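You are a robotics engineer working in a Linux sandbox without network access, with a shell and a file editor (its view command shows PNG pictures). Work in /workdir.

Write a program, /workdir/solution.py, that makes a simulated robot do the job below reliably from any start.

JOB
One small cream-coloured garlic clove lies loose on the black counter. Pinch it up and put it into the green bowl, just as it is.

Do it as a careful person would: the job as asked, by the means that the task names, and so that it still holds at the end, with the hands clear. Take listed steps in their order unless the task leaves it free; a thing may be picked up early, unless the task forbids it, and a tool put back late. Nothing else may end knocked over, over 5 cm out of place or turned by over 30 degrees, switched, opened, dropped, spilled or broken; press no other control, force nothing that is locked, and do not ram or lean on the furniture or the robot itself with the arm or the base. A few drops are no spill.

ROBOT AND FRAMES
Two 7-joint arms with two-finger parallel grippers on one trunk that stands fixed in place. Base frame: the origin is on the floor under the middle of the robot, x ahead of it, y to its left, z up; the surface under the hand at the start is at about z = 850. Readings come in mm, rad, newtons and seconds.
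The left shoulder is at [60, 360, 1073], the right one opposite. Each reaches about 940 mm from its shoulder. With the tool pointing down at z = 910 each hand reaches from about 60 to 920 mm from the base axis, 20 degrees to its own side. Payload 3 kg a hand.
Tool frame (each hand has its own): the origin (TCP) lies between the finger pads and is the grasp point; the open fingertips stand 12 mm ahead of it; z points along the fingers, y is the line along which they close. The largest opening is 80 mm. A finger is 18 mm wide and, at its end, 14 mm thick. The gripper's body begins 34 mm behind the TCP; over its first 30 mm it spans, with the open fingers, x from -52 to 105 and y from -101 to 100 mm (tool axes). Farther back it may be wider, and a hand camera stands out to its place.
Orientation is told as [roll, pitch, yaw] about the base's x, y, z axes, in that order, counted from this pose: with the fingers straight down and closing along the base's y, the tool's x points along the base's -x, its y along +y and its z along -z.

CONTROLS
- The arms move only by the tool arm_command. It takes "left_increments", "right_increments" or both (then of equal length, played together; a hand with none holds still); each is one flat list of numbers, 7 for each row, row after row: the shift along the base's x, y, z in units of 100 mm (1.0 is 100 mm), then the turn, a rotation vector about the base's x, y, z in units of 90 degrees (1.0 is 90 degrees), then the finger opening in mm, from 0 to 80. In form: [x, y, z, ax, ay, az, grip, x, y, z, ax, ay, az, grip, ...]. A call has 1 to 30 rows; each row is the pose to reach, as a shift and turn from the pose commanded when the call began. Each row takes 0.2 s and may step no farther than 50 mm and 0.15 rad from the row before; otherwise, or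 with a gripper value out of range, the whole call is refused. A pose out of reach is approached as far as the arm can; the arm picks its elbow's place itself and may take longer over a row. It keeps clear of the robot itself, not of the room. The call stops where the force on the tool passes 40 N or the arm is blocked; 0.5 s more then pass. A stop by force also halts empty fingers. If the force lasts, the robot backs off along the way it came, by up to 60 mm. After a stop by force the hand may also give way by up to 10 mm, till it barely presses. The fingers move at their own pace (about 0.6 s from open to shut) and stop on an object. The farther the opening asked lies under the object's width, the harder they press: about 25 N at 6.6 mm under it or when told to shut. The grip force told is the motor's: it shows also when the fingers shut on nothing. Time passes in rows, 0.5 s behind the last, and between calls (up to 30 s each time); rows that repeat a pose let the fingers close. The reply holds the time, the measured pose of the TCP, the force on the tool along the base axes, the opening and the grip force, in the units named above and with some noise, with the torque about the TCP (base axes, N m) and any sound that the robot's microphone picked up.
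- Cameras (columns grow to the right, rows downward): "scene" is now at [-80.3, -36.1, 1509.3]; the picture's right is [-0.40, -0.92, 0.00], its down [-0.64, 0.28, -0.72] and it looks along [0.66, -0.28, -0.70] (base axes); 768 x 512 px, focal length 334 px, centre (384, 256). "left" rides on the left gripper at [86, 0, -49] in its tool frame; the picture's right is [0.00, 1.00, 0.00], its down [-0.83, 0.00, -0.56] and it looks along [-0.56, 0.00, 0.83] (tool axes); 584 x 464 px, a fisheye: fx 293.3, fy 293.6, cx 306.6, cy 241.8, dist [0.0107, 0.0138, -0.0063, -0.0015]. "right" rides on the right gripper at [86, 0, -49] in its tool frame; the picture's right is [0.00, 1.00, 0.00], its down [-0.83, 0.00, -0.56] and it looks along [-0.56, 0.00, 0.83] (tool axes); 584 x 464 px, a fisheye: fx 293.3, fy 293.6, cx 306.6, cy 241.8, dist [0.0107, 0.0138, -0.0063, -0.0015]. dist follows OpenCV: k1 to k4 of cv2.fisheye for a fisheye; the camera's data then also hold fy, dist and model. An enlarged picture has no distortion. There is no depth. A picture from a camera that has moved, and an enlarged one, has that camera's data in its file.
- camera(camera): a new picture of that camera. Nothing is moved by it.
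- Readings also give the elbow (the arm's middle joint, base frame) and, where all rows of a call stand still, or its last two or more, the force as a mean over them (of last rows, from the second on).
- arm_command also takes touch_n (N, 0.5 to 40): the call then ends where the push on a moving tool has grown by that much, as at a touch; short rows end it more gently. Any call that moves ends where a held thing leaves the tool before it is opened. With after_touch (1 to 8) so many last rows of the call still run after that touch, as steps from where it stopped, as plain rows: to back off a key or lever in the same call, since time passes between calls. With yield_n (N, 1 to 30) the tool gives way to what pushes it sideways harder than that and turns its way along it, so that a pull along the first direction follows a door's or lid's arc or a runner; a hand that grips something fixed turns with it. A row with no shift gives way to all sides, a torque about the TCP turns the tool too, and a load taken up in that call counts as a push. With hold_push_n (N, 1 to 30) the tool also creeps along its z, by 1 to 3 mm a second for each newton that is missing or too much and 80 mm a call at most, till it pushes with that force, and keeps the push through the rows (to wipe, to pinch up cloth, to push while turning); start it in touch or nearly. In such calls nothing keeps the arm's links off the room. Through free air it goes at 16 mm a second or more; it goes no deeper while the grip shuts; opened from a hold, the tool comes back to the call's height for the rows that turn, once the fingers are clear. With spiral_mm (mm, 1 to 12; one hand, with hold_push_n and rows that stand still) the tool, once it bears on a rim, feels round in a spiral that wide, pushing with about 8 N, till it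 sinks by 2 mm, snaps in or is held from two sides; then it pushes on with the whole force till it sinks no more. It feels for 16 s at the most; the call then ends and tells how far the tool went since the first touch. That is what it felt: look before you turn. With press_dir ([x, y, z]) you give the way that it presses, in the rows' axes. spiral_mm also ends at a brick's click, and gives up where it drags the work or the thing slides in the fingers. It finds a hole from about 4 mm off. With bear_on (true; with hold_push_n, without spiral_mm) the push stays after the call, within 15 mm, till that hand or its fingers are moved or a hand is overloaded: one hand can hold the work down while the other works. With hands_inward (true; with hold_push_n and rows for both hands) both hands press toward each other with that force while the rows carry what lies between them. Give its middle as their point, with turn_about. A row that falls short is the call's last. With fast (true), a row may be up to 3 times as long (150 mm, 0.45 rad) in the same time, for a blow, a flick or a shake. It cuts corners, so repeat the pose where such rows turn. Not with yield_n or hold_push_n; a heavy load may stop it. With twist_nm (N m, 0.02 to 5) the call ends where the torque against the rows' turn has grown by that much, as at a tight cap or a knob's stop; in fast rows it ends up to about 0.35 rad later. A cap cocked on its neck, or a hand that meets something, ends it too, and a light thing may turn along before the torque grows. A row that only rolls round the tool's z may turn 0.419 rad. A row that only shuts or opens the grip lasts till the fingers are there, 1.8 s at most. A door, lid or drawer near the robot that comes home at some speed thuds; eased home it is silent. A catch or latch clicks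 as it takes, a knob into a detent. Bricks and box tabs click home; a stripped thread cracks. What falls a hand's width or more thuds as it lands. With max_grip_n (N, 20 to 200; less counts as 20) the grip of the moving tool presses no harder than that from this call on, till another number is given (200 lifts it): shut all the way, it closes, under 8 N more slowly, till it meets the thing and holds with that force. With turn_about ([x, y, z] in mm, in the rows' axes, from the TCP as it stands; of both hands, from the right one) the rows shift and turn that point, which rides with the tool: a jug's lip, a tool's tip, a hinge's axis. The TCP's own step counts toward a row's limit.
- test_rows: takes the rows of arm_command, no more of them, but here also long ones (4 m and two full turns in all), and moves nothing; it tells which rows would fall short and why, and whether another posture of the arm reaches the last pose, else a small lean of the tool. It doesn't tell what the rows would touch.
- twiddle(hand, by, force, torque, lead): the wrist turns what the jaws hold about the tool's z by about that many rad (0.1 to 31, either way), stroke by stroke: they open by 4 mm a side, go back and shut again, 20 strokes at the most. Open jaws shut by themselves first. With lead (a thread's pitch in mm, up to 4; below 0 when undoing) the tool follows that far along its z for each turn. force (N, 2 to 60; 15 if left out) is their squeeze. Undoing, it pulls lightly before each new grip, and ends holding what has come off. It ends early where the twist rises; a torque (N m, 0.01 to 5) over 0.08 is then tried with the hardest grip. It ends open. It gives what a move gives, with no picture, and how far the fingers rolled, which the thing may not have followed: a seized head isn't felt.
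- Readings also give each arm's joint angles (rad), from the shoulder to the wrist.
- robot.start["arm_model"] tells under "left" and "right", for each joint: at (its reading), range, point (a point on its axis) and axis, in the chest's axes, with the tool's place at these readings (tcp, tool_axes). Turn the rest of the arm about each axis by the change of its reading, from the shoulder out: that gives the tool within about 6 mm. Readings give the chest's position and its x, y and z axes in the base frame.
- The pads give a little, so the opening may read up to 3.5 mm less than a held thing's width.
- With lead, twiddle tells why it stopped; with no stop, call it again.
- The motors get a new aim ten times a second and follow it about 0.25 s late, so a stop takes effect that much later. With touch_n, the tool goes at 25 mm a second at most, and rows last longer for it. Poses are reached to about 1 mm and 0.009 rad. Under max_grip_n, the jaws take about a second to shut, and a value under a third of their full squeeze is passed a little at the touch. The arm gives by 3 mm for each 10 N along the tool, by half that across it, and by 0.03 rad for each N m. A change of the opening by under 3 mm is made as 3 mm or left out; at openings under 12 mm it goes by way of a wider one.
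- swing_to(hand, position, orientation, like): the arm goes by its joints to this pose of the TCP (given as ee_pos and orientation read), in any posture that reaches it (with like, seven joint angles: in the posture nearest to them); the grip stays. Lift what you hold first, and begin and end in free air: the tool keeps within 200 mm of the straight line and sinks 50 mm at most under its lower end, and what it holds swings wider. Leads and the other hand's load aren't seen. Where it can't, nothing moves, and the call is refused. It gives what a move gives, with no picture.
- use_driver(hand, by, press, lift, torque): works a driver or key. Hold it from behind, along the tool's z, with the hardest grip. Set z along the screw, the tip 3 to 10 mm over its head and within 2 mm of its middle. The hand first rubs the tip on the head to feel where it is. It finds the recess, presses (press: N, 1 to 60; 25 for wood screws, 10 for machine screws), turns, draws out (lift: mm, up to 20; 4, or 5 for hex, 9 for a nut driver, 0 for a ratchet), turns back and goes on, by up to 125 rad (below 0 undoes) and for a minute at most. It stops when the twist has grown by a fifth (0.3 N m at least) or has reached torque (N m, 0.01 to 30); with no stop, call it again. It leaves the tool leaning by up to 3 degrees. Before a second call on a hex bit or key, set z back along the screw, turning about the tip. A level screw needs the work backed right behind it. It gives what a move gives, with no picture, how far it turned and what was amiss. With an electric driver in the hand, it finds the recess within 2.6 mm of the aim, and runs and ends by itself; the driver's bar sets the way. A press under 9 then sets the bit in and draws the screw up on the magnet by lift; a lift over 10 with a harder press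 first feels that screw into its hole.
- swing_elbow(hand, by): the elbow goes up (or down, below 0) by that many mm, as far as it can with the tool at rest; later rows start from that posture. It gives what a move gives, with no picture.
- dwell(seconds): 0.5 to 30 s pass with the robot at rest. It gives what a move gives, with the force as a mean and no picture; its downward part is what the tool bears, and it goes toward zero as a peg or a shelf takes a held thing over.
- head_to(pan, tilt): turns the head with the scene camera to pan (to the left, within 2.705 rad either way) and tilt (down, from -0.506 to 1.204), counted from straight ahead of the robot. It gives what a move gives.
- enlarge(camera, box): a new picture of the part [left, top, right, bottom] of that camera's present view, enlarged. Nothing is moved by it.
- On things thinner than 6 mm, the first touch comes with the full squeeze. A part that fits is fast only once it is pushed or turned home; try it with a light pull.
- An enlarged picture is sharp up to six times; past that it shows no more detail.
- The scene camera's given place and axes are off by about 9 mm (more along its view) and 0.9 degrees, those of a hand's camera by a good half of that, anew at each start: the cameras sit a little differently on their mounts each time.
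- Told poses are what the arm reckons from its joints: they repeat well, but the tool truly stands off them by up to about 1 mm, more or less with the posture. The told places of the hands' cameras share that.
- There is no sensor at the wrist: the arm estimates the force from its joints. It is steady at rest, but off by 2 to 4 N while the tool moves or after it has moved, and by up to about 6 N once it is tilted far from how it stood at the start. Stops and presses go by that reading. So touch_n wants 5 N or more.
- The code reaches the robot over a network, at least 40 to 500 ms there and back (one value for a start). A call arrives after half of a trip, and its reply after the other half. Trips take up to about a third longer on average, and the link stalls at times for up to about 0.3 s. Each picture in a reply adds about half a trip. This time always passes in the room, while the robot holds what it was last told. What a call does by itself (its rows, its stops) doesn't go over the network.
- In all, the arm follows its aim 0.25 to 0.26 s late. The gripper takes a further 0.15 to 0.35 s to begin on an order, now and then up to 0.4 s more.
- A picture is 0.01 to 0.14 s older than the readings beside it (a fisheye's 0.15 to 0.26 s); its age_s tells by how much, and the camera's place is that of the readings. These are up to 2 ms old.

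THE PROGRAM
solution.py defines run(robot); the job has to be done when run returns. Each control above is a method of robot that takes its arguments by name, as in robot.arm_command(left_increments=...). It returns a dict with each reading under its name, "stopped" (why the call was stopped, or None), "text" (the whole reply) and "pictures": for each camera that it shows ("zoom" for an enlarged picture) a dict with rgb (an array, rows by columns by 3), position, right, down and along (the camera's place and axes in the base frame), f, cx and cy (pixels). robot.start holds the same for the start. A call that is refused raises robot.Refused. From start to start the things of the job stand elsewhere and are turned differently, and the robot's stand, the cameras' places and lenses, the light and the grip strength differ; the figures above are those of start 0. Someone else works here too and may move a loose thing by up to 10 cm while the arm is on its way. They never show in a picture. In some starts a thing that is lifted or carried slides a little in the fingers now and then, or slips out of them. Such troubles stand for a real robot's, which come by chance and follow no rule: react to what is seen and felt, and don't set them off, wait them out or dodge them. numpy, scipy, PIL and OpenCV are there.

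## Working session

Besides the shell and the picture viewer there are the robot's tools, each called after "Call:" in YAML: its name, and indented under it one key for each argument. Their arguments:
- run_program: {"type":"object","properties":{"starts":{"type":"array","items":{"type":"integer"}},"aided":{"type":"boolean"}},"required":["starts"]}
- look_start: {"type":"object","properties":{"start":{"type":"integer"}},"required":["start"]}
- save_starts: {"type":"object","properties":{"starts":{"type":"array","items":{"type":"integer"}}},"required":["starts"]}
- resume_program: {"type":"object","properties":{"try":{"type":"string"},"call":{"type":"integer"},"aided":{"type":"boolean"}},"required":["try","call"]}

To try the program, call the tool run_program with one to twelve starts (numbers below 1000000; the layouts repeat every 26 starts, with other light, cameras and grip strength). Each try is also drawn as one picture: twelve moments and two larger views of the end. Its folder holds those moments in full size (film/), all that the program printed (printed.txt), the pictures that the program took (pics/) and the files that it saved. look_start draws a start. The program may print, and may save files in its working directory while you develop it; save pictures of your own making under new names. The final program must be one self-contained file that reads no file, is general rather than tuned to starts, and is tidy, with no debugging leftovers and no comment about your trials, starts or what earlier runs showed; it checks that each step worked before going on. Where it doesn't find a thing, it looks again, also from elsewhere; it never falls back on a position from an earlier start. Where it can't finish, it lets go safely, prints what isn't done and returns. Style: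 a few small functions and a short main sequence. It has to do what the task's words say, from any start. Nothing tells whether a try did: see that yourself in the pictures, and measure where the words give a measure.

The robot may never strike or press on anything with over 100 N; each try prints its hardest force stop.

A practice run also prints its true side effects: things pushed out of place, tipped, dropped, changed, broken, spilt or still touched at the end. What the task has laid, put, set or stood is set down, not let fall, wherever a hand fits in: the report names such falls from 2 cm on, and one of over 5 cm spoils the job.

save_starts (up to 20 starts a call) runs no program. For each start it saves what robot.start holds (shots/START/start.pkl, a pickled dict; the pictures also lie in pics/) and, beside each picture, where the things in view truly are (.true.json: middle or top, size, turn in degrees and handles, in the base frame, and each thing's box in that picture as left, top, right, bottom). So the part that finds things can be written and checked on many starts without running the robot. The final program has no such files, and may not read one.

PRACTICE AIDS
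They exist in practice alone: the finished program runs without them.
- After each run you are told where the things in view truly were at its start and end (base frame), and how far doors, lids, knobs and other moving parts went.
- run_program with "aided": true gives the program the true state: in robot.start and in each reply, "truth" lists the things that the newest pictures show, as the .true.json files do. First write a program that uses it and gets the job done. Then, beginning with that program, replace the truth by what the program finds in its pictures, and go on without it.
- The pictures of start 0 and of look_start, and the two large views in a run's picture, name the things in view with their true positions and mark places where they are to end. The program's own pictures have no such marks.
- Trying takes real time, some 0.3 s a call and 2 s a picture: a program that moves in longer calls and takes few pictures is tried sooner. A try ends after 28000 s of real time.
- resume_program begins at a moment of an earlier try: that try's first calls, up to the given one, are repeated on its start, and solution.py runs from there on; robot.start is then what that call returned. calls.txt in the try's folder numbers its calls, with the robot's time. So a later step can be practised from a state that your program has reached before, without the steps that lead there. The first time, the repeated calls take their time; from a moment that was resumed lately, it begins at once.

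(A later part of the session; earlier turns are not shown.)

Call:
run_program:
  starts: [0,1,2,3,4,5,7,9,10,11,12,30]
  aided: true

```text
start 0: the program ran to its end; ended at 238 s after 151 calls; force stops 0; side effects: none; picture: runs/032_start0/film.png
truly, at the start (base frame, mm): bowl middle [548.0, -236.0, 884.0], turned 47.0 degrees; garlic husk middle [467.0, 28.0, 856.0], turned -90.0 degrees; garlic husk middle [467.0, 27.0, 853.0], turned -90.0 degrees; ramekin middle [687.0, 230.0, 873.0], turned -90.0 degrees
truly, at the end (base frame, mm): bowl middle [548.0, -236.0, 884.0], turned 47.0 degrees; garlic husk middle [542.0, -237.0, 860.0], turned -170.0 degrees; garlic husk middle [541.0, -237.0, 857.0], turned -170.0 degrees
      plan_grasp for [468.9  29.3] area 4924 D 277 bearing -73 truth [([467.0, 28.0, 856.0], -90.0, 90)]
      plan_grasp -> [467.1  31.1 862. ] yaw 80 lean 0 op 39.0 (0.7s)
Setback (planted): drop at bearing 75 D 93 hold True
Setback: planted.
      plan_grasp for [ 521.1 -327.6] area 4918 D 95 bearing 74 truth [([520.0, -326.0, 856.0], -178.0, 90)]
      plan_grasp -> [ 520.5 -331.5  864.6] yaw -100 lean 23 op 28.6 (0.7s)
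Setback (planted): drop at bearing 279 D 102 hold True
Setback: planted.
      plan_grasp for [ 538.  -124.8] area 4850 D 112 bearing -85 truth [([538.0, -127.0, 856.0], -32.0, 90)]
      plan_grasp -> [ 536.9 -127.6  864.6] yaw 125 lean 23 op 39.0 (0.7s)
Setback (planted): drop at bearing 252 D 100 hold True
Setback: planted.
      plan_grasp for [ 647.2 -196. ] area 4907 D 107 bearing -158 truth [([648.0, -194.0, 856.0], 123.0, 90)]
      plan_grasp -> [ 642.5 -197.9  864.6] yaw 25 lean 23 op 28.1 (0.7s)
Setback (planted): drop at bearing 282 D 95 hold True
114 t179.0 r n1 {'max_grip_n': 20} pos [528.7, -143.4, 952.9] ori [0.002, -0.002, 1.135] F [-0.4, -0.5, -0.5] ask 28.1 gap 27.7 gf 0.0  thud
Setback: planted.
      plan_grasp for [556.5 -98.1] area 4955 D 139 bearing -93 truth [([557.0, -96.0, 856.0], 127.0, 90)]
      plan_grasp -> [ 559.9 -100.5  863.5] yaw -60 lean -11 op 39.1 (0.6s)
Done: the clove lies in the green bowl.
144    TRUTH garlic husk [ 543. -237.  884.] -> [543.0, -237.0, 877.0] yaw -173.0 tilt 89
145    TRUTH garlic husk [ 543. -237.  877.] -> [542.0, -237.0, 860.0] yaw -170.0 tilt 90

start 1: the program ran to its end; ended at 243 s after 152 calls; force stops 0; side effects: none; picture: runs/032_start1/film.png
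truly, at the start (base frame, mm): bowl middle [406.0, -134.0, 884.0], turned -159.0 degrees; garlic husk middle [417.0, 28.0, 856.0], turned -90.0 degrees; garlic husk middle [417.0, 27.0, 853.0], turned -90.0 degrees; ramekin middle [480.0, 335.0, 873.0], turned -90.0 degrees
truly, at the end (base frame, mm): garlic clove middle [419.0, -134.0, 859.0], turned -115.0 degrees; bowl middle [406.0, -133.0, 884.0], turned -159.0 degrees; ramekin middle [480.0, 335.0, 873.0], turned -90.0 degrees
truly, parts that move: left crockery cupboard door turns from 0 (shut) to 108 (open) degrees: 0 at the start, 0 to 0 on the way, 0 at the end
      plan_grasp for [417.8  29.1] area 4940 D 165 bearing -95 truth [([417.0, 28.0, 856.0], -90.0, 90)]
      plan_grasp -> [416.   30.9 862. ] yaw -100 lean 0 op 39.2 (0.7s)
Setback (planted): drop at bearing 82 D 102 hold True
Setback: planted.
      plan_grasp for [ 388.2 -233.8] area 4949 D 101 bearing 81 truth [([392.0, -234.0, 856.0], 56.0, 90)]
      plan_grasp -> [ 388.4 -236.2  864.6] yaw -125 lean 23 op 39.1 (0.7s)
Setback (planted): drop at bearing 110 D 104 hold True
Setback: planted.
      plan_grasp for [ 507.9 -293.7] area 4980 D 190 bearing 123 truth [([507.0, -295.0, 856.0], -101.0, 90)]
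      plan_grasp -> [ 506.5 -291.6  862. ] yaw 70 lean 0 op 39.2 (0.7s)
Setback (planted): drop at bearing 123 D 103 hold True
Setback: planted.
      plan_grasp for [ 455.6 -222.3] area 4901 D 102 bearing 121 truth [([456.0, -221.0, 856.0], 170.0, 90)]
      plan_grasp -> [ 458.  -220.9  865. ] yaw -25 lean 34 op 39.2 (0.7s)
Setback (planted): drop at bearing 278 D 90 hold True
Setback: planted.
      plan_grasp for [377.1 -34.5] area 3748 D 103 bearing -75 truth [([378.0, -33.0, 855.0], 38.0, 104)]
      plan_grasp -> [380.6 -36.5 865. ] yaw 135 lean 34 op 25.6 (0.7s)
Done: the clove lies in the green bowl.
145    TRUTH garlic husk [ 415. -133.  886.] -> [416.0, -133.0, 879.0] yaw -53.0 tilt 70
146    TRUTH garlic husk [ 416. -133.  879.] -> [419.0, -133.0, 860.0] yaw -115.0 tilt 104

start 2: the program ran to its end; ended at 360 s after 636 calls; force stops 0; side effects: none; picture: runs/032_start2/film.png
truly, at the start (base frame, mm): bowl middle [493.0, -291.0, 884.0], turned -74.0 degrees; garlic husk middle [417.0, 78.0, 856.0], turned -90.0 degrees; garlic husk middle [417.0, 77.0, 853.0], turned -90.0 degrees; ramekin middle [557.0, 280.0, 873.0], turned -90.0 degrees
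truly, at the end (base frame, mm): bowl middle [493.0, -291.0, 884.0], turned -74.0 degrees; garlic husk middle [402.0, -313.0, 856.0], turned -23.0 degrees; garlic husk middle [402.0, -313.0, 853.0], turned -23.0 degrees; ramekin middle [557.0, 280.0, 873.0], turned -90.0 degrees
 at bearing 261 D 98 hold True
Setback: planted.
      plan_grasp for [ 559.5 -160.5] area 5022 D 146 bearing -117 truth [([559.0, -161.0, 856.0], -59.0, 90)]
      plan_grasp -> [ 557.5 -162.3  863.5] yaw -75 lean -11 op 39.4 (0.7s)
Setback (planted): drop at bearing 196 D 95 hold True
 79 t119.8 r n1 {'max_grip_n': 20} pos [584.3, -265.2, 951.9] ori [0.002, 0.0, -0.005] F [1.9, 1.8, -0.2] ask 39.4 gap 39.6 gf 0.1  thud
Setback: planted.
      plan_grasp for [ 579.7 -262.2] area 4979 D 93 bearing -161 truth [([582.0, -263.0, 856.0], 15.0, 90)]
      plan_grasp -> [ 580.  -264.3  865. ] yaw 5 lean 34 op 39.1 (0.8s)
Setback (planted): drop at bearing 7 D 100 hold True
Setback: planted.
      plan_grasp for [ 400.3 -310.6] area 5126 D 94 bearing 12 truth [([402.0, -313.0, 856.0], -23.0, 90)]
Setback: the hand finds no free way to the clove.
      plan_grasp for [ 400.4 -310.5] area 5064 D 95 bearing 12 truth [([402.0, -313.0, 856.0], -23.0, 90)]
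Setback: the hand finds no free way to the clove.
      plan_grasp for [ 400.1 -310.7] area 5074 D 95 bearing 13 truth [([402.0, -313.0, 856.0], -23.0, 90)]
Setback: the hand finds no free way to the clove.
      plan_grasp for [ 400.2 -310.5] area 5083 D 95 bearing 12 truth [([402.0, -313.0, 856.0], -23.0, 90)]
Setback: the hand finds no free way to the clove.
      plan_grasp for [ 400.5 -310.9] area 5072 D 94 bearing 13 truth [([402.0, -313.0, 856.0], -23.0, 90)]
Setback: the hand finds no free way to the clove.
      plan_grasp for [ 400.4 -310.8] area 5078 D 94 bearing 13 truth [([402.0, -313.0, 856.0], -23.0, 90)]
Setback: the hand finds no free way to the clove.
      plan_grasp for [ 400.3 -310.6] area 5072 D 95 bearing 13 truth [([402.0, -313.0, 856.0], -23.0, 90)]
Setback: the hand finds no free way to the clove.
      plan_grasp for [ 400.6 -311.1] area 5050 D 95 bearing 13 truth [([402.0, -313.0, 856.0], -23.0, 90)]
Setback: the hand finds no free way to the clove.
      plan_grasp for [ 400.2 -310.6] area 5082 D 94 bearing 12 truth [([402.0, -313.0, 856.0], -23.0, 90)]
Setback: the hand finds no free way to the clove.
      plan_grasp for [ 400.3 -310.7] area 5063 D 94 bearing 13 truth [([402.0, -313.0, 856.0], -23.0, 90)]
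Setback: the hand finds no free way to the clove.
Not done: the clove has not been put into the green bowl.
112    TRUTH garlic husk [ 642. -258.  944.] -> [398.0, -309.0, 944.0] yaw -37.0 tilt 85
113    TRUTH garlic husk [ 398. -309.  944.] -> [402.0, -313.0, 856.0] yaw -23.0 tilt 90

start 3: the program ran to its end; ended at 442 s after 641 calls; force stops 0; side effects: none; picture: runs/032_start3/film.png
truly, at the start (base frame, mm): bowl middle [686.0, 137.0, 884.0], turned 23.0 degrees; garlic husk middle [467.0, 78.0, 856.0], turned -90.0 degrees; garlic husk middle [467.0, 77.0, 853.0], turned -90.0 degrees; ramekin middle [530.0, 312.0, 873.0], turned -90.0 degrees
truly, at the end (base frame, mm): bowl middle [624.0, 145.0, 884.0], turned 23.0 degrees; ramekin middle [530.0, 312.0, 873.0], turned -90.0 degrees
ld True
106 t135.3 l n1 {'max_grip_n': 20} pos [682.6, 223.8, 952.0] ori [-0.004, 0.0, -0.103] F [-1.1, -1.1, -1.6] ask 27.2 gap 27.1 gf 0.1  thud
Setback: planted.
      plan_grasp for [767.6 167.2] area 5519 D 146 bearing -172 truth [([770.0, 167.0, 856.0], 76.0, 90)]
      plan_grasp -> [768.3 165.1 863.5] yaw -125 lean -11 op 39.8 (0.8s)
Setback (planted): drop at bearing 169 D 95 hold True
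Setback: planted.
      plan_grasp for [717.  120.3] area 255 D 96 bearing 165 truth [([713.0, 122.0, 855.0], -119.0, 90)]
      plan_grasp -> [715.2 120.4 863.5] yaw -25 lean 11 op 27.5 (0.6s)
Setback: the clove has moved.
      plan_grasp for [717.5 119.8] area 232 D 98 bearing 166 truth [([714.0, 122.0, 856.0], -119.0, 90)]
      plan_grasp -> [714.4 120.6 863.5] yaw -20 lean 11 op 28.0 (0.6s)
Setback: the clove has moved.
      plan_grasp for [718.4 119.4] area 233 D 98 bearing 166 truth [([714.0, 122.0, 856.0], -119.0, 90)]
      plan_grasp -> [717.7 118.6 863.5] yaw -30 lean 11 op 27.0 (0.6s)
Setback: the clove has moved.
      plan_grasp for [717.8 119.8] area 223 D 98 bearing 165 truth [([714.0, 122.0, 856.0], -119.0, 90)]
      plan_grasp -> [714.6 120.5 863.5] yaw -25 lean 11 op 27.0 (0.6s)
Setback: the clove has moved.
      plan_grasp for [717.4 120.6] area 226 D 97 bearing 167 truth [([714.0, 122.0, 856.0], -119.0, 90)]
      plan_grasp -> [714.6 121.1 863.5] yaw -30 lean 11 op 26.8 (0.7s)
Setback: the clove has moved.
      plan_grasp for [716.5 120. ] area 259 D 97 bearing 165 truth [([714.0, 122.0, 856.0], -119.0, 90)]
      plan_grasp -> [714.9 120.5 863.5] yaw -20 lean 11 op 28.5 (0.7s)
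Setback: the clove has moved.
      plan_grasp for [716.8 120.2] area 239 D 97 bearing 165 truth [([714.0, 122.0, 856.0], -119.0, 90)]
      plan_grasp -> [715.4 120.  863.5] yaw -25 lean 11 op 27.0 (0.5s)
Setback: the clove has moved.
      plan_grasp for [717.1 120.6] area 241 D 97 bearing 166 truth [([714.0, 122.0, 856.0], -119.0, 90)]
      plan_grasp -> [712.9 121.6 863.5] yaw -25 lean 11 op 27.4 (0.5s)
Setback: the clove has moved.
      plan_grasp for [716.5 119.2] area 233 D 97 bearing 165 truth [([714.0, 122.0, 856.0], -119.0, 90)]
      plan_grasp -> [713.1 119.6 863.5] yaw -25 lean 11 op 27.4 (0.6s)
Setback: the clove has moved.
Not done: the clove has not been put into the green bowl.
178    TRUTH garlic husk [744. 155. 944.] -> [715.0, 123.0, 946.0] yaw -118.0 tilt 86
179    TRUTH garlic husk [715. 123. 946.] -> [714.0, 122.0, 856.0] yaw -119.0 tilt 90

start 4: the program ran to its end; ended at 666 s after 616 calls; force stops 0; side effects: none; picture: runs/032_start4/film.png
truly, at the start (base frame, mm): bowl middle [536.0, -36.0, 884.0], turned 158.0 degrees; garlic husk middle [467.0, 28.0, 856.0], turned -90.0 degrees; ramekin middle [347.0, 230.0, 873.0], turned -90.0 degrees; garlic husk middle [467.0, 27.0, 853.0], turned -90.0 degrees
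truly, at the end (base frame, mm): bowl middle [477.0, -85.0, 884.0], turned 158.0 degrees; ramekin middle [347.0, 230.0, 873.0], turned -90.0 degrees
  9    TRUTH bowl [536. -36. 884.] -> [498.0, -68.0, 884.0] yaw 158.0 tilt 0
 10    TRUTH bowl [498. -68. 884.] -> [477.0, -85.0, 884.0] yaw 158.0 tilt 0
Setback: the bowl has moved.
      plan_grasp for [468.   29.2] area 4930 D 115 bearing -86 truth [([467.0, 28.0, 856.0], -90.0, 90)]
      plan_grasp -> [466.   29.9 864.6] yaw 80 lean 23 op 39.3 (0.6s)
Setback (planted): drop at bearing 92 D 88 hold True
 37 t57.6 r n1 {'max_grip_n': 20} pos [478.8, -173.7, 951.6] ori [0.005, 0.0, 1.091] F [0.5, -0.1, 0.7] ask 39.3 gap 39.8 gf 0.0  thud
Setback: planted.
Setback: the clove isn't found.
Setback: the clove isn't found.
Setback: the clove isn't found.
Setback: the clove isn't found.
Setback: the clove isn't found.
Setback: the clove isn't found.
Setback: the clove isn't found.
Setback: the clove isn't found.
Setback: the clove isn't found.
Setback: the clove isn't found.
Setback: the clove isn't found.
Setback: the clove isn't found.
Not done: the clove has not been put into the green bowl.
 36    TRUTH garlic husk [474.  65. 945.] -> [481.0, -173.0, 943.0] yaw -105.0 tilt 90
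 37    TRUTH garlic husk [ 481. -173.  943.] -> [485.0, -140.0, 856.0] yaw 155.0 tilt 90

start 5: the program ran to its end; ended at 256 s after 202 calls; force stops 0; side effects: none; picture: runs/032_start5/film.png
truly, at the start (base frame, mm): bowl middle [696.0, -166.0, 884.0], turned 133.0 degrees; ramekin middle [644.0, 280.0, 873.0], turned -90.0 degrees
truly, at the end (base frame, mm): bowl middle [696.0, -167.0, 884.0], turned 134.0 degrees; ramekin middle [644.0, 280.0, 873.0], turned -90.0 degrees
      plan_grasp for [418.1  79.8] area 4957 D 370 bearing -42 truth [([417.0, 78.0, 856.0], -90.0, 90)]
      plan_grasp -> [416.3  81.6 862. ] yaw 80 lean 0 op 39.3 (0.7s)
Setback (planted): drop at bearing 94 D 96 hold True
 33 t44.0 r n1 {'max_grip_n': 20} pos [701.6, -261.6, 952.5] ori [0.0, 0.003, -0.691] F [0.6, -1.4, -0.1] ask 39.3 gap 39.8 gf 0.1  thud
Setback: planted.
      plan_grasp for [ 697.1 -262.4] area 4873 D 97 bearing 92 truth [([698.0, -261.0, 856.0], 152.0, 90)]
      plan_grasp -> [ 694.3 -265.5  865. ] yaw -120 lean 34 op 27.4 (0.7s)
Setback (planted): drop at bearing 91 D 96 hold True
Setback: planted.
      plan_grasp for [ 722.8 -271.9] area 4880 D 112 bearing 104 truth [([723.0, -275.0, 855.0], -152.0, 90)]
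      plan_grasp -> [ 719.6 -268.   864.6] yaw -50 lean 23 op 28.4 (0.7s)
Setback (planted): drop at bearing 280 D 93 hold True
107 t138.3 r n1 {'max_grip_n': 20} pos [678.3, -72.3, 952.5] ori [0.002, 0.005, -0.366] F [0.2, -0.9, 0.1] ask 28.4 gap 28.9 gf 0.0  thud
Setback: planted.
      plan_grasp for [695.7 -78. ] area 5111 D 86 bearing -91 truth [([698.0, -81.0, 855.0], -100.0, 90)]
      plan_grasp -> [697.4 -77.6 864.6] yaw 90 lean 23 op 39.5 (0.8s)
Setback (planted): drop at bearing 269 D 99 hold True
Setback: planted.
      plan_grasp for [711.4  42.5] area 5810 D 208 bearing -94 truth [([711.0, 45.0, 853.0], 66.0, 90)]
      plan_grasp -> [709.1  42.7 862. ] yaw -95 lean 0 op 43.6 (0.7s)
Done: the clove lies in the green bowl.
194    TRUTH garlic husk [ 695. -164.  880.] -> [695.0, -164.0, 873.0] yaw 160.0 tilt 89
195    TRUTH garlic husk [ 695. -164.  873.] -> [695.0, -164.0, 856.0] yaw 162.0 tilt 90

start 7: the program ran to its end; ended at 339 s after 294 calls; force stops 0; side effects: none; picture: runs/032_start7/film.png
truly, at the start (base frame, mm): bowl middle [656.0, 116.0, 884.0], turned -150.0 degrees; ramekin middle [426.0, 330.0, 873.0], turned -90.0 degrees; garlic husk middle [417.0, 128.0, 856.0], turned -90.0 degrees; garlic husk middle [417.0, 127.0, 853.0], turned -90.0 degrees
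truly, at the end (base frame, mm): garlic clove middle [700.0, 81.0, 859.0], turned 61.0 degrees; bowl middle [699.0, 80.0, 884.0], turned -150.0 degrees; ramekin middle [426.0, 330.0, 873.0], turned -90.0 degrees; mortar middle [548.0, -762.0, 895.0], turned -90.0 degrees
      plan_grasp for [417.7 130.3] area 4954 D 237 bearing -4 truth [([417.0, 128.0, 856.0], -90.0, 90)]
      plan_grasp -> [415.9 132.1 862. ] yaw 80 lean 0 op 39.1 (0.7s)
Setback (planted): drop at bearing 90 D 102 hold True
Setback: planted.
 39    TRUTH bowl [656. 116. 884.] -> [699.0, 80.0, 884.0] yaw -150.0 tilt 0
Setback: the bowl has moved.
      plan_grasp for [649.8  10.5] area 4304 D 85 bearing 56 truth [([650.0, 12.0, 856.0], -153.0, 90)]
      plan_grasp -> [647.6  10.  864.8] yaw -145 lean 46 op 38.1 (0.7s)
Setback: the pinch didn't take the clove.
      plan_grasp for [654.5  18.8] area 4726 D 74 bearing 54 truth [([657.0, 21.0, 856.0], 177.0, 90)]
      plan_grasp -> [650.7  11.5 864.8] yaw -125 lean 46 op 30.0 (0.7s)
Setback (planted): drop at bearing 83 D 89 hold True
Setback: planted.
      plan_grasp for [769.5 -20.7] area 4916 D 125 bearing 126 truth [([773.0, -21.0, 856.0], 93.0, 90)]
Setback: the hand finds no free way to the clove.
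      plan_grasp for [768.3 -22.9] area 4988 D 118 bearing 127 truth [([773.0, -20.0, 855.0], 93.0, 90)]
      plan_grasp -> [769.6 -24.3 864.6] yaw -90 lean 23 op 39.5 (0.7s)
Setback (planted): drop at bearing 295 D 98 hold True
Setback: planted.
      plan_grasp for [656.1 161.4] area 3643 D 91 bearing -63 truth [([657.0, 161.0, 855.0], -1.0, 104)]
      plan_grasp -> [656.3 161.  865. ] yaw 115 lean 34 op 22.7 (0.7s)
Setback (planted): drop at bearing 12 D 97 hold True
Setback: planted.
      plan_grasp for [608.9  57.5] area 3449 D 91 bearing 14 truth [([612.0, 58.0, 856.0], -140.0, 104)]
      plan_grasp -> [602.1  61.  864.8] yaw 155 lean 46 op 22.9 (0.6s)
Setback: the clove has moved.
      plan_grasp for [608.8  58.1] area 3555 D 91 bearing 14 truth [([611.0, 57.0, 855.0], -140.0, 104)]
      plan_grasp -> [601.1  62.  864.8] yaw 155 lean 46 op 23.0 (0.6s)
Done: the clove lies in the green bowl.
286    TRUTH garlic husk [696.  80. 876.] -> [696.0, 80.0, 869.0] yaw 28.0 tilt 149
287    TRUTH garlic husk [696.  80. 869.] -> [700.0, 80.0, 860.0] yaw 61.0 tilt 104

start 9: the program ran to its end; ended at 255 s after 170 calls; force stops 0; side effects: none; picture: runs/032_start9/film.png
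truly, at the start (base frame, mm): bowl middle [607.0, -165.0, 884.0], turned -13.0 degrees; garlic husk middle [417.0, 28.0, 856.0], turned -90.0 degrees; garlic husk middle [417.0, 27.0, 853.0], turned -90.0 degrees; ramekin middle [480.0, 381.0, 873.0], turned -90.0 degrees
truly, at the end (base frame, mm): bowl middle [607.0, -165.0, 884.0], turned -13.0 degrees; ramekin middle [480.0, 381.0, 873.0], turned -90.0 degrees
      plan_grasp for [418.5  29.7] area 4977 D 271 bearing -46 truth [([417.0, 28.0, 856.0], -90.0, 90)]
      plan_grasp -> [416.7  31.  862. ] yaw 80 lean 0 op 39.2 (0.7s)
Setback (planted): drop at bearing 106 D 99 hold True
 25 t39.3 r n1 {'max_grip_n': 20} pos [633.1, -261.7, 951.5] ori [0.002, 0.003, -1.032] F [-2.4, -0.2, -2.2] ask 39.2 gap 39.7 gf 0.1  thud
Setback: planted.
      plan_grasp for [ 629.4 -262.3] area 4859 D 101 bearing 104 truth [([631.0, -260.0, 856.0], 131.0, 90)]
      plan_grasp -> [ 631.2 -261.1  864.6] yaw -60 lean 23 op 39.2 (0.7s)
Setback (planted): drop at bearing 264 D 93 hold True
 52 t76.1 r n1 {'max_grip_n': 20} pos [615.3, -72.0, 951.2] ori [0.002, -0.001, 0.438] F [-0.4, -0.6, -1.3] ask 39.2 gap 39.7 gf 0.0  thud
Setback: planted.
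      plan_grasp for [675.2 -45.6] area 4946 D 139 bearing -120 truth [([678.0, -45.0, 856.0], 84.0, 90)]
      plan_grasp -> [676.3 -49.3 863.5] yaw -105 lean -11 op 39.5 (0.6s)
Setback (planted): drop at bearing 10 D 94 hold True
Setback: planted.
      plan_grasp for [ 507.6 -193.7] area 5000 D 102 bearing 16 truth [([506.0, -195.0, 855.0], -120.0, 90)]
      plan_grasp -> [ 506.9 -191.2  864.6] yaw -140 lean 23 op 39.3 (0.7s)
Setback (planted): drop at bearing 309 D 101 hold True
108 t161.4 r n1 {'max_grip_n': 20} pos [540.9, -86.3, 951.9] ori [0.002, 0.0, -0.501] F [-1.7, -1.3, -2.0] ask 39.3 gap 39.1 gf 0.0  thud
Setback: planted.
      plan_grasp for [547.7 -87.8] area 4894 D 97 bearing -53 truth [([549.0, -90.0, 856.0], -18.0, 90)]
      plan_grasp -> [547.8 -91.8 864.6] yaw 130 lean 23 op 38.6 (0.7s)
Setback: the pinch didn't take the clove.
      plan_grasp for [546.4 -90.4] area 4968 D 95 bearing -52 truth [([548.0, -92.0, 856.0], -10.0, 90)]
      plan_grasp -> [546.7 -85.8 864.8] yaw 90 lean 46 op 30.0 (0.7s)
Done: the clove lies in the green bowl.
163    TRUTH garlic husk [ 608. -166.  881.] -> [608.0, -166.0, 873.0] yaw -84.0 tilt 136
164    TRUTH garlic husk [ 608. -166.  873.] -> [620.0, -164.0, 860.0] yaw -111.0 tilt 90

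start 10: the program ran to its end; ended at 242 s after 209 calls; force stops 0; side effects: none; picture: runs/032_start10/film.png
truly, at the start (base frame, mm): bowl middle [600.0, -73.0, 884.0], turned 146.0 degrees; ramekin middle [563.0, 280.0, 873.0], turned -90.0 degrees; garlic husk middle [417.0, 78.0, 856.0], turned -90.0 degrees; garlic husk middle [417.0, 77.0, 853.0], turned -90.0 degrees
truly, at the end (base frame, mm): bowl middle [600.0, -74.0, 884.0], turned 146.0 degrees; ramekin middle [563.0, 280.0, 873.0], turned -90.0 degrees
truly, parts that move: left crockery cupboard door turns from 0 (shut) to 108 (open) degrees: 0 at the start, 0 to 0 on the way, 0 at the end
      plan_grasp for [417.7  79. ] area 4926 D 237 bearing -40 truth [([417.0, 78.0, 856.0], -90.0, 90)]
      plan_grasp -> [416.   80.8 862. ] yaw 80 lean 0 op 39.1 (0.7s)
Setback (planted): drop at bearing 71 D 99 hold True
 28 t39.6 r n1 {'max_grip_n': 20} pos [565.9, -167.3, 951.8] ori [0.002, -0.002, -0.087] F [-1.1, 0.5, -0.5] ask 39.1 gap 38.8 gf 0.0  thud
Setback: planted.
      plan_grasp for [ 562.  -169.6] area 4946 D 103 bearing 69 truth [([562.0, -168.0, 856.0], -172.0, 90)]
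      plan_grasp -> [ 561.8 -172.5  864.6] yaw -90 lean 23 op 28.2 (0.6s)
Setback (planted): drop at bearing 153 D 89 hold True
Setback: planted.
      plan_grasp for [693.9 -49.4] area 269 D 98 bearing -166 truth [([694.0, -52.0, 856.0], -42.0, 90)]
      plan_grasp -> [691.9 -48.7 864.6] yaw -15 lean 23 op 33.4 (0.6s)
Setback (planted): drop at bearing 119 D 88 hold True
123 t134.1 r n1 {'max_grip_n': 20} pos [643.8, -149.8, 952.4] ori [0.002, 0.002, 0.804] F [0.0, -0.3, -0.4] ask 33.4 gap 33.2 gf 0.1  thud
Setback: planted.
      plan_grasp for [ 653.2 -150.1] area 4843 D 94 bearing 126 truth [([653.0, -147.0, 855.0], 52.0, 90)]
      plan_grasp -> [ 657.3 -152.1  865. ] yaw -30 lean 34 op 28.1 (0.7s)
Setback (planted): drop at bearing 349 D 99 hold True
Setback: planted.
      plan_grasp for [479.5 -96.9] area 4868 D 121 bearing 11 truth [([482.0, -96.0, 855.0], -44.0, 90)]
      plan_grasp -> [480.7 -95.  864.6] yaw 150 lean 23 op 39.2 (0.7s)
Done: the clove lies in the green bowl.
202    TRUTH garlic husk [602. -71. 878.] -> [602.0, -71.0, 870.0] yaw 170.0 tilt 95
203    TRUTH garlic husk [602. -71. 870.] -> [603.0, -71.0, 856.0] yaw 167.0 tilt 90

start 11: the program ran to its end; ended at 246 s after 181 calls; force stops 0; side effects: none; picture: runs/032_start11/film.png
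truly, at the start (base frame, mm): bowl middle [402.0, -204.0, 884.0], turned 37.0 degrees; ramekin middle [480.0, 249.0, 873.0], turned -90.0 degrees; garlic husk middle [417.0, 78.0, 856.0], turned -90.0 degrees; garlic husk middle [417.0, 77.0, 853.0], turned -90.0 degrees
truly, at the end (base frame, mm): bowl middle [402.0, -205.0, 884.0], turned 36.0 degrees; ramekin middle [480.0, 249.0, 873.0], turned -90.0 degrees; garlic husk middle [408.0, -206.0, 859.0], turned -168.0 degrees; garlic husk middle [407.0, -207.0, 856.0], turned -168.0 degrees
truly, parts that move: left crockery cupboard door turns from 0 (shut) to 108 (open) degrees: 0 at the start, 0 to 0 on the way, 0 at the end
      plan_grasp for [417.3  78.5] area 4946 D 283 bearing -94 truth [([417.0, 78.0, 856.0], -90.0, 90)]
      plan_grasp -> [415.4  79.8 862. ] yaw 80 lean 0 op 39.3 (0.7s)
Setback (planted): drop at bearing 171 D 94 hold True
 25 t37.6 r n1 {'max_grip_n': 20} pos [492.0, -219.1, 951.4] ori [0.0, 0.0, -0.941] F [-0.6, 0.9, 0.9] ask 39.3 gap 39.6 gf 0.0  thud
Setback: planted.
      plan_grasp for [ 488.3 -220.7] area 4801 D 91 bearing 170 truth [([490.0, -218.0, 856.0], 138.0, 90)]
      plan_grasp -> [ 490.8 -221.5  865. ] yaw -30 lean 34 op 38.4 (0.7s)
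Setback (planted): drop at bearing 223 D 99 hold True
 66 t88.1 r n1 {'max_grip_n': 20} pos [471.4, -136.1, 951.9] ori [-0.003, -0.003, 0.539] F [-1.2, -1.1, 0.0] ask 35.4 gap 35.5 gf 0.1  thud
Setback: planted.
      plan_grasp for [523.6 -85.6] area 4941 D 172 bearing -137 truth [([527.0, -87.0, 856.0], 4.0, 90)]
      plan_grasp -> [520.2 -87.3 863.5] yaw 175 lean -11 op 39.1 (0.7s)
Setback (planted): drop at bearing 134 D 91 hold True
Setback: planted.
      plan_grasp for [ 457.2 -291.8] area 4895 D 105 bearing 123 truth [([459.0, -293.0, 855.0], -154.0, 90)]
      plan_grasp -> [ 456.8 -289.9  864.8] yaw -35 lean 46 op 31.1 (0.7s)
Setback (planted): drop at bearing 259 D 91 hold True
143 t190.6 r n1 {'max_grip_n': 20} pos [417.3, -114.9, 952.0] ori [0.0, 0.002, -0.524] F [-0.8, -0.4, 0.3] ask 28.1 gap 28.6 gf 0.1  thud
Setback: planted.
      plan_grasp for [ 485.2 -131.9] area 4937 D 113 bearing -140 truth [([487.0, -134.0, 855.0], -129.0, 90)]
      plan_grasp -> [ 486.9 -131.6  864.6] yaw 45 lean 23 op 38.3 (0.6s)
Done: the clove lies in the green bowl.
174    TRUTH garlic husk [ 404. -208.  878.] -> [405.0, -207.0, 871.0] yaw -171.0 tilt 86
175    TRUTH garlic husk [ 405. -207.  871.] -> [407.0, -207.0, 856.0] yaw -168.0 tilt 90

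start 12: the program ran to its end; ended at 254 s after 198 calls; force stops 0; side effects: none; picture: runs/032_start12/film.png
truly, at the start (base frame, mm): bowl middle [744.0, -224.0, 884.0], turned 167.0 degrees; garlic husk middle [417.0, 28.0, 856.0], turned -90.0 degrees; garlic husk middle [417.0, 27.0, 853.0], turned -90.0 degrees; ramekin middle [546.0, 230.0, 873.0], turned -90.0 degrees
truly, at the end (base frame, mm): bowl middle [744.0, -225.0, 884.0], turned 167.0 degrees; ramekin middle [546.0, 230.0, 873.0], turned -90.0 degrees
      plan_grasp for [419.7  28.1] area 5010 D 412 bearing -38 truth [([417.0, 28.0, 856.0], -90.0, 90)]
      plan_grasp -> [417.9  29.9 862. ] yaw 80 lean 0 op 39.3 (0.7s)
Setback (planted): drop at bearing 5 D 102 hold True
Setback: planted.
      plan_grasp for [ 639.6 -235.2] area 4868 D 105 bearing 5 truth [([639.0, -233.0, 856.0], 171.0, 90)]
      plan_grasp -> [ 643.1 -234.3  864.6] yaw 165 lean 23 op 38.8 (0.7s)
Setback (planted): drop at bearing 81 D 97 hold True
Setback: planted.
      plan_grasp for [ 743.1 -299.5] area 4848 D 74 bearing 89 truth [([742.0, -295.0, 856.0], -172.0, 90)]
      plan_grasp -> [ 742.8 -306.6  864.8] yaw -90 lean 46 op 28.0 (0.7s)
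Setback (planted): drop at bearing 57 D 91 hold True
Setback: planted.
      plan_grasp for [ 752.3 -346.4] area 5018 D 122 bearing 94 truth [([755.0, -345.0, 855.0], -31.0, 90)]
      plan_grasp -> [ 751.8 -348.9  864.6] yaw -115 lean 23 op 28.2 (0.7s)
Setback (planted): drop at bearing 291 D 103 hold True
Setback: planted.
      plan_grasp for [ 756.6 -122.7] area 5679 D 103 bearing -97 truth [([756.0, -120.0, 855.0], 59.0, 90)]
      plan_grasp -> [ 754.1 -122.9  864.6] yaw 80 lean 23 op 43.2 (0.7s)
Done: the clove lies in the green bowl.
190    TRUTH garlic husk [ 752. -226.  879.] -> [752.0, -226.0, 873.0] yaw -46.0 tilt 82
191    TRUTH garlic husk [ 752. -226.  873.] -> [753.0, -226.0, 856.0] yaw -21.0 tilt 90

start 30: the program ran to its end; ended at 259 s after 203 calls; force stops 0; side effects: none; picture: runs/032_start30/film.png
truly, at the start (base frame, mm): bowl middle [536.0, -36.0, 884.0], turned 158.0 degrees; ramekin middle [347.0, 230.0, 873.0], turned -90.0 degrees; garlic husk middle [467.0, 28.0, 856.0], turned -90.0 degrees
truly, at the end (base frame, mm): bowl middle [471.0, -65.0, 884.0], turned 160.0 degrees; ramekin middle [347.0, 230.0, 873.0], turned -90.0 degrees
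truly, parts that move: left crockery cupboard door turns from 0 (shut) to 108 (open) degrees: 0 at the start, 0 to 0 on the way, 0 at the end
 12    TRUTH bowl [536. -36. 884.] -> [512.0, -47.0, 884.0] yaw 159.0 tilt 0
 13    TRUTH bowl [512. -47. 884.] -> [484.0, -59.0, 884.0] yaw 159.0 tilt 0
 14    TRUTH bowl [484. -59. 884.] -> [479.0, -61.0, 884.0] yaw 159.0 tilt 0
 15    TRUTH bowl [479. -61. 884.] -> [471.0, -65.0, 884.0] yaw 160.0 tilt 0
Setback: the bowl has moved.
      plan_grasp for [466.8  29.1] area 4928 D 95 bearing -89 truth [([467.0, 28.0, 856.0], -90.0, 90)]
      plan_grasp -> [464.7  29.4 864.6] yaw 80 lean 23 op 39.3 (0.7s)
Setback (planted): drop at bearing 168 D 105 hold True
 49 t54.4 r n1 {'max_grip_n': 20} pos [571.2, -87.7, 952.0] ori [0.0, 0.006, 0.103] F [0.9, 0.5, 0.2] ask 39.3 gap 39.6 gf 0.1  thud
Setback: planted.
      plan_grasp for [682.2 -96.3] area 4820 D 217 bearing 172 truth [([685.0, -94.0, 856.0], 140.0, 90)]
      plan_grasp -> [684.7 -96.2 862. ] yaw -50 lean 0 op 39.1 (0.7s)
Setback (planted): drop at bearing 18 D 91 hold True
 84 t97.6 r n1 {'max_grip_n': 20} pos [381.4, -94.3, 951.5] ori [0.004, 0.0, 1.098] F [1.2, -0.2, -1.4] ask 39.1 gap 38.7 gf 0.0  thud
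Setback: planted.
      plan_grasp for [381.5 -95.6] area 4934 D 91 bearing 19 truth [([382.0, -96.0, 856.0], -109.0, 90)]
      plan_grasp -> [379.7 -96.  864.8] yaw 165 lean 46 op 28.1 (0.7s)
Setback (planted): drop at bearing 216 D 94 hold True
Setback: planted.
      plan_grasp for [611.   17.3] area 4832 D 165 bearing -150 truth [([613.0, 19.0, 856.0], 178.0, 90)]
      plan_grasp -> [612.9  18.9 862. ] yaw -10 lean 0 op 38.8 (0.7s)
Setback (planted): drop at bearing 214 D 103 hold True
155 t188.2 r n1 {'max_grip_n': 20} pos [552.9, -8.3, 951.6] ori [0.002, -0.002, -0.169] F [0.6, 0.7, -0.6] ask 38.8 gap 38.7 gf 0.0  thud
Setback: planted.
      plan_grasp for [552.7 -10.8] area 4957 D 99 bearing -147 truth [([553.0, -9.0, 856.0], 178.0, 90)]
      plan_grasp -> [552.7 -12.8 864.8] yaw 70 lean 46 op 29.6 (0.7s)
Done: the clove lies in the green bowl.
196    TRUTH garlic husk [479. -64. 887.] -> [480.0, -64.0, 881.0] yaw 91.0 tilt 46
197    TRUTH garlic husk [480. -64. 881.] -> [490.0, -65.0, 860.0] yaw 108.0 tilt 90
```

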